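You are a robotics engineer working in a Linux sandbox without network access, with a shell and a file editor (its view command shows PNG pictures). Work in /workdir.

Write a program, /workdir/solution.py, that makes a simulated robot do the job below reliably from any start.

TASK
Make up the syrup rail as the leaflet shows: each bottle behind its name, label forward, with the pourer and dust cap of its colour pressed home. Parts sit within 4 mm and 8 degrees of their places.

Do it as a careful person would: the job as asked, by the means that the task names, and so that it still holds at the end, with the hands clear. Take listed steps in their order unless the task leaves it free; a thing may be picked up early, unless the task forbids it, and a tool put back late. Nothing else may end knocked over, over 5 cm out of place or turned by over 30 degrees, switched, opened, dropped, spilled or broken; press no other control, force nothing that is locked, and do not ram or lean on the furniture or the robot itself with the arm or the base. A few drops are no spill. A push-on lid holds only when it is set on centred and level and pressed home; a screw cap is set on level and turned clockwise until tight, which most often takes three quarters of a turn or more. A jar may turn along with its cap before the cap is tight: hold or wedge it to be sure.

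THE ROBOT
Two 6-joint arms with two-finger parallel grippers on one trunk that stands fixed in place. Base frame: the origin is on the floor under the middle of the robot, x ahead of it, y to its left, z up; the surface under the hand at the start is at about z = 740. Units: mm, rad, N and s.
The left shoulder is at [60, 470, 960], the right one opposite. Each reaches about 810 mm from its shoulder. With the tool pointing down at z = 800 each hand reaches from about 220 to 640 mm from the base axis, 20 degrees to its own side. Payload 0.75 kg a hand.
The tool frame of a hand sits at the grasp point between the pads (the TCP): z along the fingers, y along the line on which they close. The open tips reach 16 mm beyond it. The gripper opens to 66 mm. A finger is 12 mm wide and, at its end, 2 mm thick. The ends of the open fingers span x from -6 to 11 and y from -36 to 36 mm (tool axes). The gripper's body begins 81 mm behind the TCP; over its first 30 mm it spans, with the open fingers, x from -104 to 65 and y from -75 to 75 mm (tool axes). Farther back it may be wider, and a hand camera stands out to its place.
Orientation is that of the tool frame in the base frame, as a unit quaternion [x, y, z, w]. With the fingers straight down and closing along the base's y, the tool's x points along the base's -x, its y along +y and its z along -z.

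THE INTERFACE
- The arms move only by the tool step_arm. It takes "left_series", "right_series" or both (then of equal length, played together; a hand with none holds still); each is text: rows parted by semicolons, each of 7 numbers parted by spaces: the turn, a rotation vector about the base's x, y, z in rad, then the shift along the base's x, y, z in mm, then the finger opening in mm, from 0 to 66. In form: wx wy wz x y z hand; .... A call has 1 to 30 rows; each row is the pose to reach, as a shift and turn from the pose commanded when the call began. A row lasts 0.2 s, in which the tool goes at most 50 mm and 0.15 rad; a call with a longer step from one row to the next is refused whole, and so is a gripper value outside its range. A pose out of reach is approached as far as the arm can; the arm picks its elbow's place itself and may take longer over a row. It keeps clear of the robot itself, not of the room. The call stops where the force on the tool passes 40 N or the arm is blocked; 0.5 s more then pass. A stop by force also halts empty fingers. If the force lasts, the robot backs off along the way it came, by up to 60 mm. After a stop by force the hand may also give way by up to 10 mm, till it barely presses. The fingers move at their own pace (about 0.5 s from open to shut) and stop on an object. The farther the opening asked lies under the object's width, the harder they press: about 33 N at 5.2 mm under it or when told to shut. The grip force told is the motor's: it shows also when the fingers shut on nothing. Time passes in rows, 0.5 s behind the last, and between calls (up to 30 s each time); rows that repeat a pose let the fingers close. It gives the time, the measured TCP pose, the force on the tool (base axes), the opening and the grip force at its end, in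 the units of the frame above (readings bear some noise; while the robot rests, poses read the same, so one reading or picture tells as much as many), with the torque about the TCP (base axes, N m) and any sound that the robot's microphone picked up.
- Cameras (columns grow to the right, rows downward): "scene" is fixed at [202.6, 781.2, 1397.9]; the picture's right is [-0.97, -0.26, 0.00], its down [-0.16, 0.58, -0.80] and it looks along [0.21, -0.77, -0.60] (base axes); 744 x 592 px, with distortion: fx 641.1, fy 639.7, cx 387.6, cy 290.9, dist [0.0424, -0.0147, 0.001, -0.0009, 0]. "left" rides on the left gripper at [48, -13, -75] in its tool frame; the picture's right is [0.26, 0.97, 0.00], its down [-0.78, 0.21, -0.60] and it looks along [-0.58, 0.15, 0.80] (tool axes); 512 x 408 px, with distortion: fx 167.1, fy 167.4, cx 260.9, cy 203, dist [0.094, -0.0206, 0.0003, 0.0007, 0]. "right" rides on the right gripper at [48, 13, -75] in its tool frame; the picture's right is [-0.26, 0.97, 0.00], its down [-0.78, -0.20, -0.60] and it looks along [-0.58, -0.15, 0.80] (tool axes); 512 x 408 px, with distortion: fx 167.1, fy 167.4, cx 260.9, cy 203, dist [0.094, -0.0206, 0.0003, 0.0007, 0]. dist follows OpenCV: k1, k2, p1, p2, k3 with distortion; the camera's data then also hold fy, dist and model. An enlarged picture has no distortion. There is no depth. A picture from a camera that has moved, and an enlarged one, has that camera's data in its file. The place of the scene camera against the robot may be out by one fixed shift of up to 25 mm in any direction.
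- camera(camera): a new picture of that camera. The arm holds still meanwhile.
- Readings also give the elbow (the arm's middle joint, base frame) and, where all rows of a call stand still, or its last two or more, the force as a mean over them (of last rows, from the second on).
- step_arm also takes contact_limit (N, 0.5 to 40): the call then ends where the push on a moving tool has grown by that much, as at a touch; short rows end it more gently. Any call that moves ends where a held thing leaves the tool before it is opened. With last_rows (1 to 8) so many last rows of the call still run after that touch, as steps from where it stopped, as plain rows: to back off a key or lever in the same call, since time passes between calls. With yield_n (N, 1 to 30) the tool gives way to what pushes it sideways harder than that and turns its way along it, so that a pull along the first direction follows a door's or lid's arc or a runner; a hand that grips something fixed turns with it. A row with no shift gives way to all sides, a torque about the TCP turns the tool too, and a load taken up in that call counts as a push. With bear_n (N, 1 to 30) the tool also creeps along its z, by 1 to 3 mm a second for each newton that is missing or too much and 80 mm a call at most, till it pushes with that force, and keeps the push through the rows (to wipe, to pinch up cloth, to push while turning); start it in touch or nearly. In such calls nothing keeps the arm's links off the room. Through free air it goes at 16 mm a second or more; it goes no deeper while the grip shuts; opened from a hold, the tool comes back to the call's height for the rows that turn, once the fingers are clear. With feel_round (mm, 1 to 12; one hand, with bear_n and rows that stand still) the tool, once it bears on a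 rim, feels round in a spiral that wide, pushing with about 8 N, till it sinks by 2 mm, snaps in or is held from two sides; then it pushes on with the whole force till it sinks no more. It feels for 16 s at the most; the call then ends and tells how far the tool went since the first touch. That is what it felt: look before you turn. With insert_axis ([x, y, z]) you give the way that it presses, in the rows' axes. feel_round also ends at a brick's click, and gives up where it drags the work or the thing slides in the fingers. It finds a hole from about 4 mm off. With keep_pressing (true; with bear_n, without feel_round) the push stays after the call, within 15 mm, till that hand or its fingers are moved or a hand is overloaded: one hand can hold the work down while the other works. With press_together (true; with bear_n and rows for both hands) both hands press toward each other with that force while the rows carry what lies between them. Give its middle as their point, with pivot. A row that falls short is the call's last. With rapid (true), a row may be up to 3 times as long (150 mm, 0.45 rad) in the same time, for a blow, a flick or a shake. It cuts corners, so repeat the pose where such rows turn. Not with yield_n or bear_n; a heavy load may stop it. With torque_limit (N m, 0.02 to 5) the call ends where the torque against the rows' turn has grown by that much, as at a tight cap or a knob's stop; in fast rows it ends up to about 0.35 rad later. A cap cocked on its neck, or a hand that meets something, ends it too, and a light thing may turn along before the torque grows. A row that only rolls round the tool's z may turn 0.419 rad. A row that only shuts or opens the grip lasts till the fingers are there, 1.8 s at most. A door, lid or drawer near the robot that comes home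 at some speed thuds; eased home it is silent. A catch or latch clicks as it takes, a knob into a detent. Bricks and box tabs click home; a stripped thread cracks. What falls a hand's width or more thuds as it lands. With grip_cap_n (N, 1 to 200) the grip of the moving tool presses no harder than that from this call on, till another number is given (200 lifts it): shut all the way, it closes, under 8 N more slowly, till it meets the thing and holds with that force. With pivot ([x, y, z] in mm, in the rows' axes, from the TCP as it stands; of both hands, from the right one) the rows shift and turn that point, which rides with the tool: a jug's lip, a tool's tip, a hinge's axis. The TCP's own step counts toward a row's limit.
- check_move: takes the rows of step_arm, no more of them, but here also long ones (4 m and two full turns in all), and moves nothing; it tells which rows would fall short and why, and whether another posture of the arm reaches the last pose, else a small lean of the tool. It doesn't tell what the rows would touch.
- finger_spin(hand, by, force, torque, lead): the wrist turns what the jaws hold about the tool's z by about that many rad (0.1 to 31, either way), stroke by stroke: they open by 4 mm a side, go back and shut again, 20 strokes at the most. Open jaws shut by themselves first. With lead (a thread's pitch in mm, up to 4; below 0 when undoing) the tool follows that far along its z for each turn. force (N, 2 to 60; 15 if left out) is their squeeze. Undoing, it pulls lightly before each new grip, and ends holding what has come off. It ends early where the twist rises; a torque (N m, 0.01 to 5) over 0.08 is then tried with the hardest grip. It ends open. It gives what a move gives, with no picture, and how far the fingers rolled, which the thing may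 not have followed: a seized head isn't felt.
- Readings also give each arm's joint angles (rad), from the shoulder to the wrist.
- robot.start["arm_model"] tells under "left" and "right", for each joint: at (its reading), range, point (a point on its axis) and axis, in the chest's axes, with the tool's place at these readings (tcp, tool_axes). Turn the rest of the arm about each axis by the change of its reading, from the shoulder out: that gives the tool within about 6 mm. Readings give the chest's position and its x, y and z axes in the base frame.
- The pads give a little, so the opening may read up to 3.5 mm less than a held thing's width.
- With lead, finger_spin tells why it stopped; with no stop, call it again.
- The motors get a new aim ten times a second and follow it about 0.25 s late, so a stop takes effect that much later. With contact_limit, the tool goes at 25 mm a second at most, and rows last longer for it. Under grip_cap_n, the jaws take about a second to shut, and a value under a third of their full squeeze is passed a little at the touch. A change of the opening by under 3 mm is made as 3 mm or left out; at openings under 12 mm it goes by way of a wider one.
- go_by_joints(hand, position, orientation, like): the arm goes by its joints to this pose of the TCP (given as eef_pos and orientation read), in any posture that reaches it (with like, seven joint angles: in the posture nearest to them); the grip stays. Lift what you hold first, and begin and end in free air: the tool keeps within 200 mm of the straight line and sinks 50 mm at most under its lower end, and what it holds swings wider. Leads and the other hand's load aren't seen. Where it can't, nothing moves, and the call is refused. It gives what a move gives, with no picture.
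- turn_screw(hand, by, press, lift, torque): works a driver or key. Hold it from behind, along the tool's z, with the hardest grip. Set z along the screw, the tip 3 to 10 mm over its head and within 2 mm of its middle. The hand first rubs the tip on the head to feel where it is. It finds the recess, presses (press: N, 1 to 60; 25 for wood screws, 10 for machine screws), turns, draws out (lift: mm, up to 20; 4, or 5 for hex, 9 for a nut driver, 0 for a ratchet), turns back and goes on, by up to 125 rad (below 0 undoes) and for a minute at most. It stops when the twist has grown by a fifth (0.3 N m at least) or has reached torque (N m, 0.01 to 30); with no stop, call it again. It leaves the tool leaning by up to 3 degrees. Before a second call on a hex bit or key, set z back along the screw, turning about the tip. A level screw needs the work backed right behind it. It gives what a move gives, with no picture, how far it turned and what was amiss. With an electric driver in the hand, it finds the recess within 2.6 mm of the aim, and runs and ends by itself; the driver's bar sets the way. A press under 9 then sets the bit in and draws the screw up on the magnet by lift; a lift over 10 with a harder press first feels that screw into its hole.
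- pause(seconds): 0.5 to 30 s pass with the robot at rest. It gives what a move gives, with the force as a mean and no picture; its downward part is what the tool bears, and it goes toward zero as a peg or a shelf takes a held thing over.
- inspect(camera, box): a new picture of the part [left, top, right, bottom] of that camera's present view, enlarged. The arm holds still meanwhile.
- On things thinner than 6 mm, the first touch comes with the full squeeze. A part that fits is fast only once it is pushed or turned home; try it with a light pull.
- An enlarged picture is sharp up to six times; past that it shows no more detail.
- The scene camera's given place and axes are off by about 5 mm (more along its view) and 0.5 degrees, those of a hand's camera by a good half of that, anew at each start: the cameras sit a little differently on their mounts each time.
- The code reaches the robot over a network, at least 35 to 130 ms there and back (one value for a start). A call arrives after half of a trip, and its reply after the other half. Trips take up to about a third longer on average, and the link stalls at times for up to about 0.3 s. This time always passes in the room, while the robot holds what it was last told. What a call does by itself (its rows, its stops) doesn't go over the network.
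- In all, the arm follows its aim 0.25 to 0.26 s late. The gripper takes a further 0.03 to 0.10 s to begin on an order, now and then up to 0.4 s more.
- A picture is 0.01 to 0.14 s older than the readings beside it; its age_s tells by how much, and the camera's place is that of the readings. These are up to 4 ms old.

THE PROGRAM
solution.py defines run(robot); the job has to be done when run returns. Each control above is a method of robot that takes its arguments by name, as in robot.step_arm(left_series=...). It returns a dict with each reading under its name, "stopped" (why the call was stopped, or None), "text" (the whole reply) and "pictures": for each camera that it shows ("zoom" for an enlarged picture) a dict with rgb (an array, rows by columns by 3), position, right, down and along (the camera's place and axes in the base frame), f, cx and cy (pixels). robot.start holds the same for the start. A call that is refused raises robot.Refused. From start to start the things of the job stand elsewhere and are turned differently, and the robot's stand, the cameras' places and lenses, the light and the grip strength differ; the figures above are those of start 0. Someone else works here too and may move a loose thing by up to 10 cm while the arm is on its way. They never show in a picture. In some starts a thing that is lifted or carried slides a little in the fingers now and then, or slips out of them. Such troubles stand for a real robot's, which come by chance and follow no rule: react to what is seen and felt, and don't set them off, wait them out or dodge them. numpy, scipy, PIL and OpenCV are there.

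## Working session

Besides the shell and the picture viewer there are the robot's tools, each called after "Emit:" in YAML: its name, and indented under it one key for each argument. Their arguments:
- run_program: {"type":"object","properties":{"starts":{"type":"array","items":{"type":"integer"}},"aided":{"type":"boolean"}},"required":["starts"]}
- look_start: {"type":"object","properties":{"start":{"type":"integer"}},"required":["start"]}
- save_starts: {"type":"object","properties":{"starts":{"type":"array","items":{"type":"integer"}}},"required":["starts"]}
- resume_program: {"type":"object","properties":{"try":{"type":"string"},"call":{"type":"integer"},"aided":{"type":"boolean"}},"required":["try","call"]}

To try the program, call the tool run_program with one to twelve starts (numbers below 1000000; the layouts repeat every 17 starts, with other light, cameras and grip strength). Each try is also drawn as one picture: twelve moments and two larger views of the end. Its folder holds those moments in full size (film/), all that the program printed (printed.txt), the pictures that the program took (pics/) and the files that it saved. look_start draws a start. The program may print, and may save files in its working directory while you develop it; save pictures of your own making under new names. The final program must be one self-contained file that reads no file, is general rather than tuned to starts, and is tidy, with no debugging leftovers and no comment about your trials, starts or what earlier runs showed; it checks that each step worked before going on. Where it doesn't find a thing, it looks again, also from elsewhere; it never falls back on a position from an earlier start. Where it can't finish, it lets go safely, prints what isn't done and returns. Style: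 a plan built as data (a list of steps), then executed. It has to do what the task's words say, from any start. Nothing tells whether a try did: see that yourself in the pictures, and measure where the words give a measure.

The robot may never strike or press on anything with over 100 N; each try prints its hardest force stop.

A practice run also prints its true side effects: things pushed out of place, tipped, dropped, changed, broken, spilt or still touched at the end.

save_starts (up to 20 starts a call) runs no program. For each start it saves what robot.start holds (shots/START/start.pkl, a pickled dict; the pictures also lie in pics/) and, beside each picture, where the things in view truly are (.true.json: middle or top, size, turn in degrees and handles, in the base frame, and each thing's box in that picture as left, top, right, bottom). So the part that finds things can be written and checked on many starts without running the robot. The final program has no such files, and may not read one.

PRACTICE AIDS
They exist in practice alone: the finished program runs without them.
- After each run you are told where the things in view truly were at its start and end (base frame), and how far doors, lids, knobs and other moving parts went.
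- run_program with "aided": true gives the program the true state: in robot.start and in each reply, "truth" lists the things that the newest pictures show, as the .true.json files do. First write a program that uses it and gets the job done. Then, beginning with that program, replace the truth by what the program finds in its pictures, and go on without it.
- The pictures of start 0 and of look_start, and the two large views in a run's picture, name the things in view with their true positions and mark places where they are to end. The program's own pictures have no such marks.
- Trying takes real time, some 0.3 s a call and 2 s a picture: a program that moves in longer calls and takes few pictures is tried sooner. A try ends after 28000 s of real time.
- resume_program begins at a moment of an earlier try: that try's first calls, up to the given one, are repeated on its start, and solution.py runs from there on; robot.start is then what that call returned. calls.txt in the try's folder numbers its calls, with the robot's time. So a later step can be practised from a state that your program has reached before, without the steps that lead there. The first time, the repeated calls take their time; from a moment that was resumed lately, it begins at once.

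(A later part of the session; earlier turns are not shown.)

View /workdir/runs/034_start75/film.png

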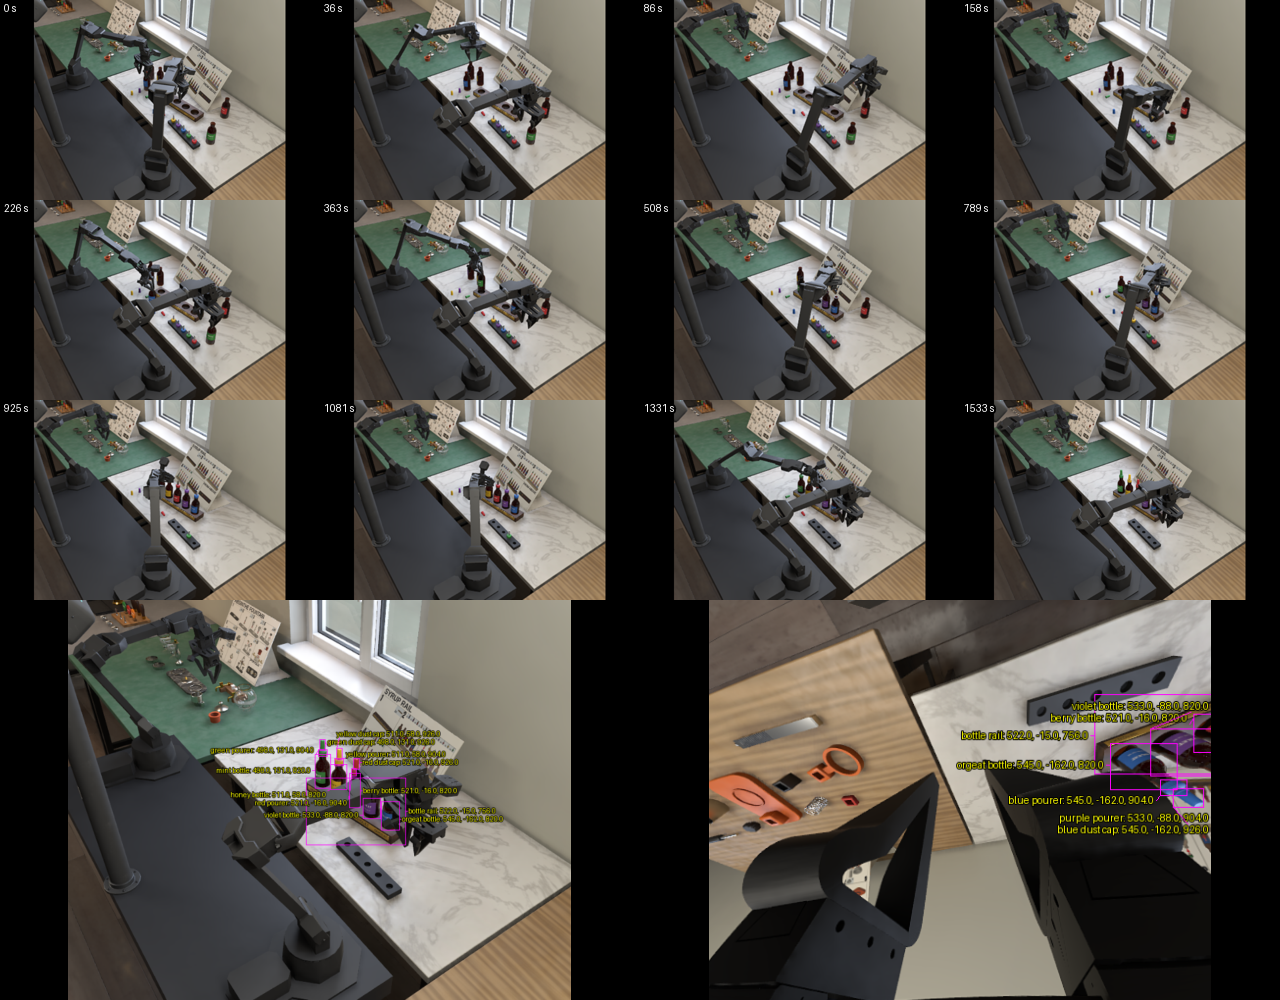

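View /workdir/runs/034_start76/film.png

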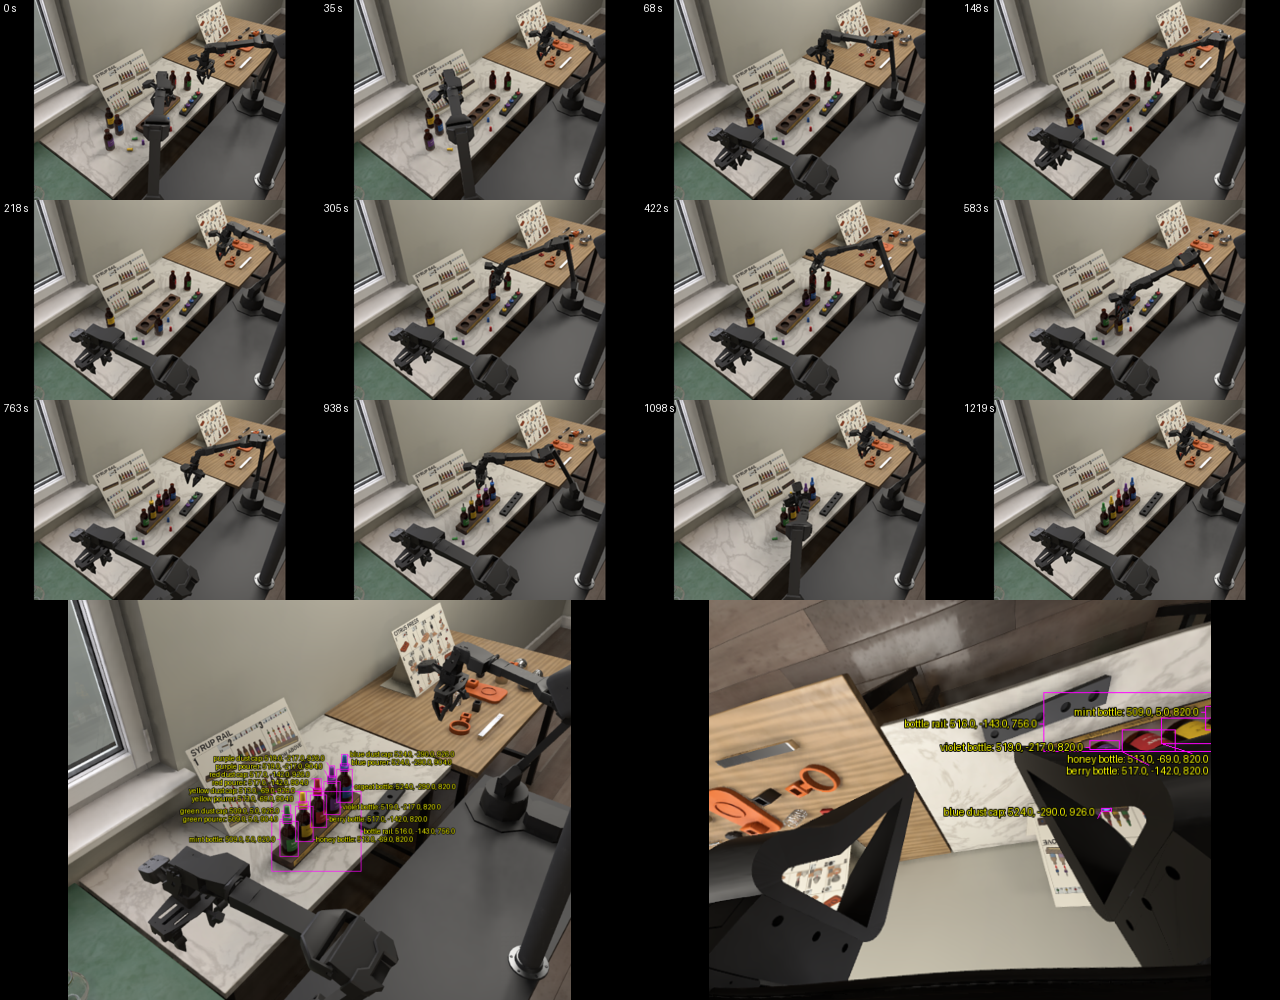

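```bash
cd /workdir && python3 - <<'E'
import glob,cv2,numpy as np,json,re
def sheet(run,t0,t1,out,n=24):
    calls=[l.split() for l in open(f'runs/{run}/calls.txt')]
    times=[float(c[1]) for c in calls if c[3] in('inspect','camera')]
    f=sorted(glob.glob(f'runs/{run}/pics/*.png'))
    f=[x for x in f if not x.split('/')[-1].startswith('000')]
    print(len(times),len(f))
    sel=[(t,x) for t,x in zip(times,f) if t0<=t<=t1]
    print(len(sel)); sel=sel[:n]
    ims=[cv2.resize(cv2.imread(x),(320,255)) for t,x in sel]
    for i,(t,x) in zip(ims,sel): cv2.putText(i,f"{x.split('/')[-1][:-4]} {t:.0f}s",(4,16),0,0.5,(0,255,255),1)
    while len(ims)%6: ims.append(np.zeros_like(ims[0]))
    cv2.imwrite(out,np.vstack([np.hstack(ims[k:k+6]) for k in range(0,len(ims),6)]))
sheet('034_start75',880,1110,'tmp/s75.png',36)
E
ls runs/034_start75/pics | head -8; cat runs/034_start75/pics/$(ls runs/034_start75/pics | grep json | sed -n 100p) | head -c 600
```

```text
260 260
35
000_left.json
000_left.png
000_right.json
000_right.png
000_scene.json
000_scene.png
005_left.json
005_left.png
{"position": [576.2, 349.7, 995.4], "right": [0.9937, 0.033, -0.1072], "down": [0.1106, -0.4469, 0.8877], "along": [-0.0186, -0.894, -0.4477], "f": 167.1, "cx": 260.9, "cy": 203.0, "fy": 167.4, "dist": [0.094, -0.0206, 0.0003, 0.0007, 0], "model": "radial", "age_s": 0.018}
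```

View /workdir/tmp/s75.png

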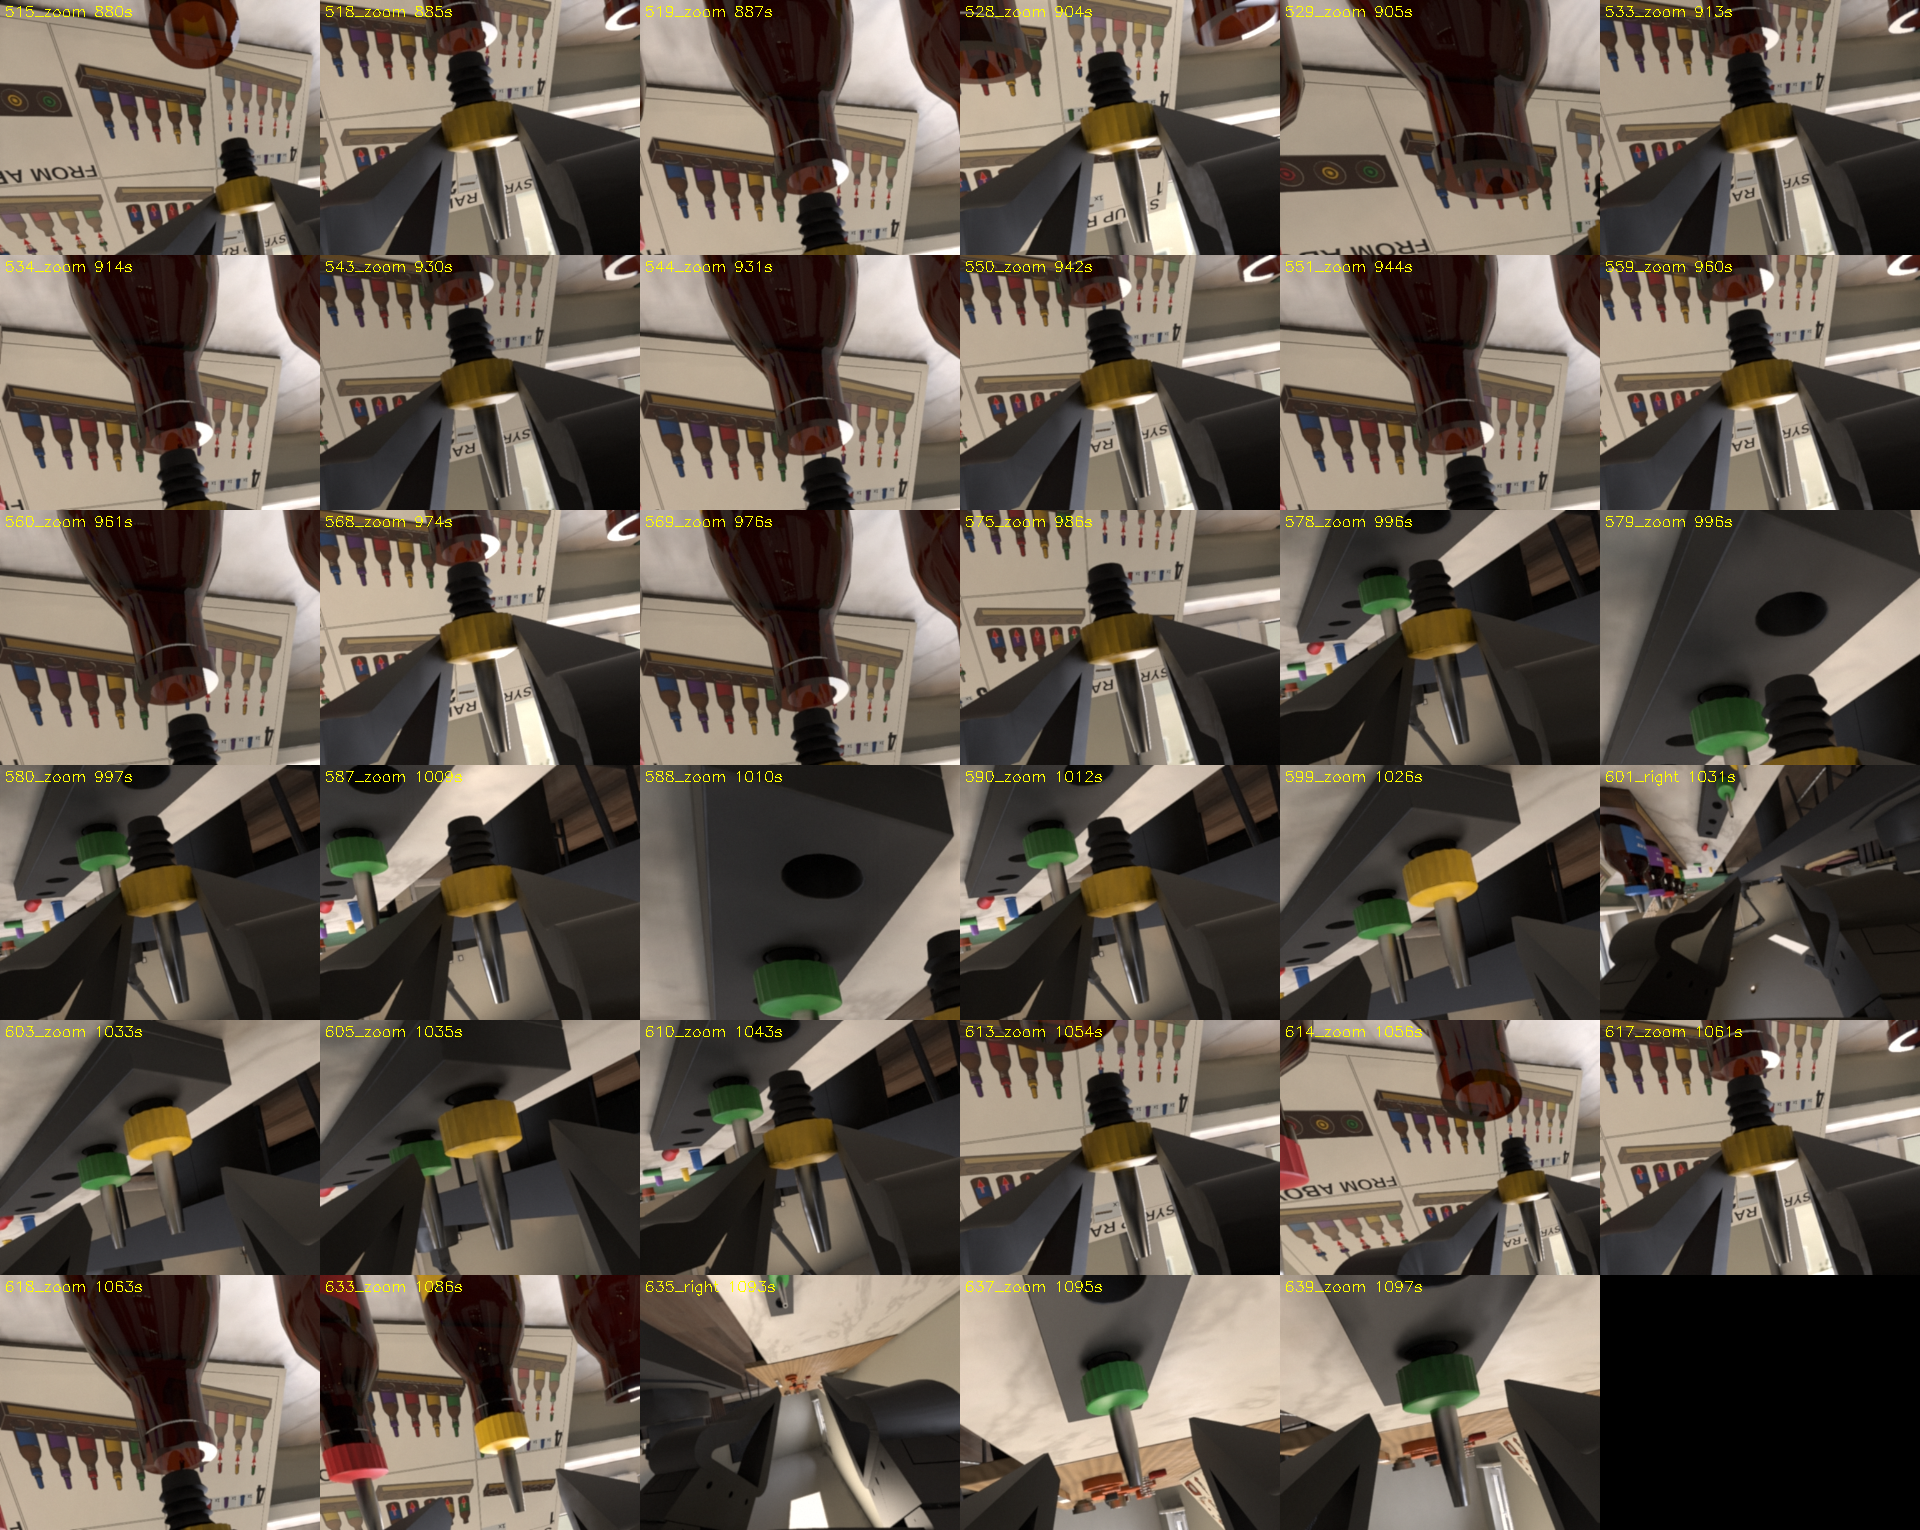

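```bash
cd /workdir && cat > dev/sheet.py <<'E'
import glob,cv2,numpy as np,sys
run,t0,t1=sys.argv[1],float(sys.argv[2]),float(sys.argv[3]); w=int(sys.argv[4]) if len(sys.argv)>4 else 200; h=w*408//512; c=1600//w
calls=[l.split() for l in open(f'/workdir/runs/{run}/calls.txt')]
times=[float(c_[1]) for c_ in calls if c_[3] in('inspect','camera')]
f=[x for x in sorted(glob.glob(f'/workdir/runs/{run}/pics/*.png'),key=lambda x:int(x.split('/')[-1].split('_')[0])) if not x.split('/')[-1].startswith('000')]
sel=[(t,x) for t,x in zip(times,f) if t0<=t<=t1]
ims=[cv2.resize(cv2.imread(x),(w,h),interpolation=cv2.INTER_AREA) for t,x in sel]
for i,(t,x) in zip(ims,sel): cv2.putText(i,f"{x.split('/')[-1][:-4]} {t:.0f}s",(4,14),0,0.45,(0,255,255),1)
while len(ims)%c: ims.append(np.zeros_like(ims[0]))
cv2.imwrite('/workdir/tmp/sheet.png',np.vstack([np.hstack(ims[k:k+c]) for k in range(0,len(ims),c)])); print(len(sel))
E
python3 dev/sheet.py 034_start76 265 560
```

```text
46
```

View /workdir/tmp/sheet.png

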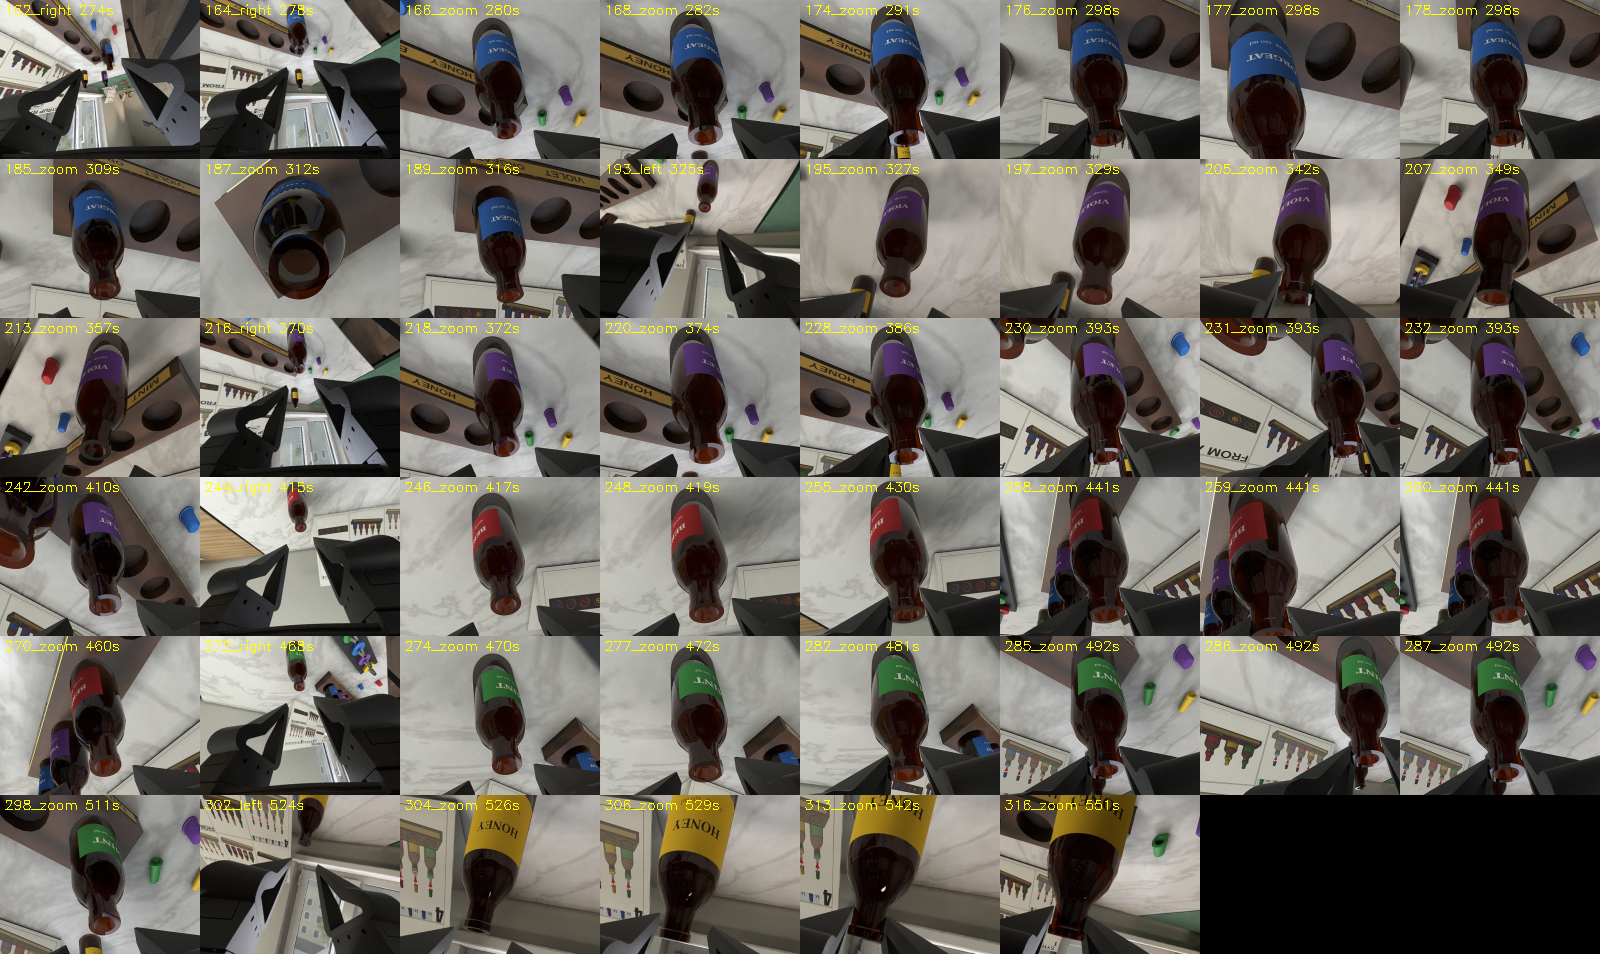

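```bash
cd /workdir && python3 dev/sheet.py 034_start76 165 276 260
```

```text
16
```

View /workdir/tmp/sheet.png

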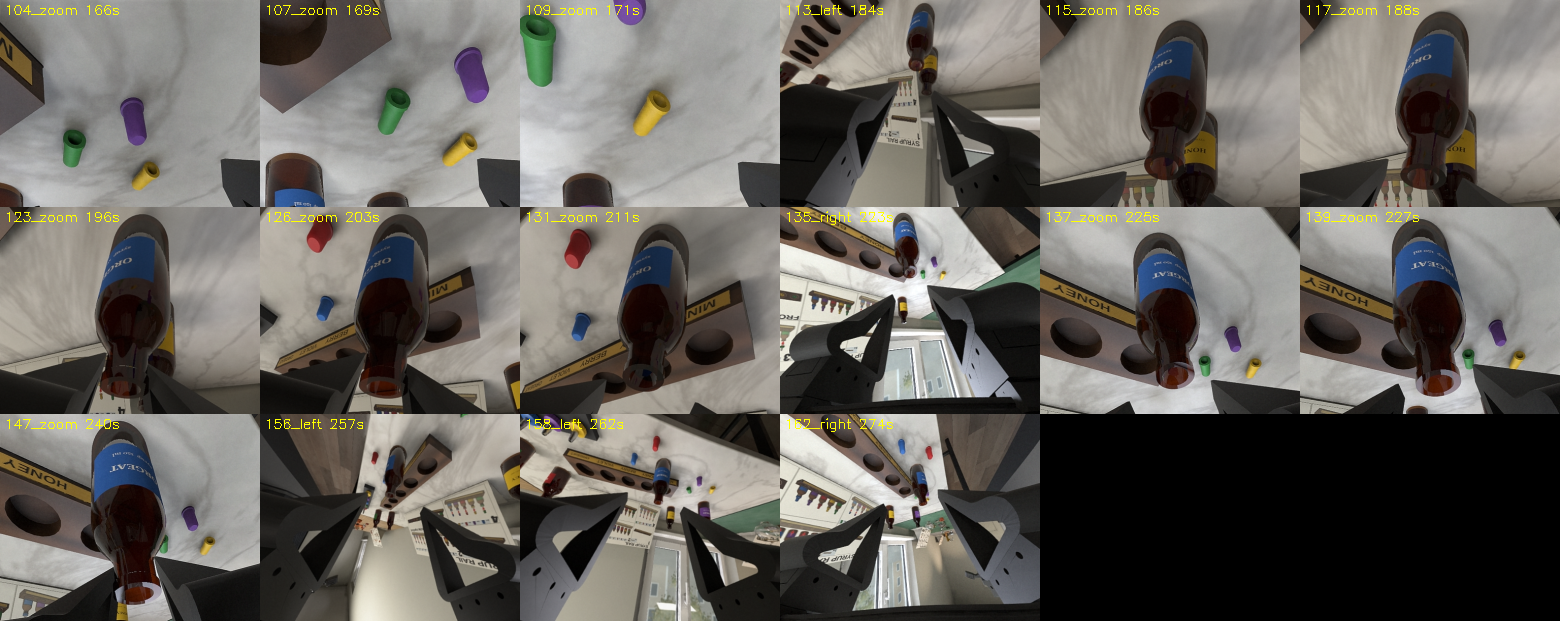

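```bash
cd /workdir && python3 dev/sheet.py 034_start72 1040 1235 200
```

```text
30
```

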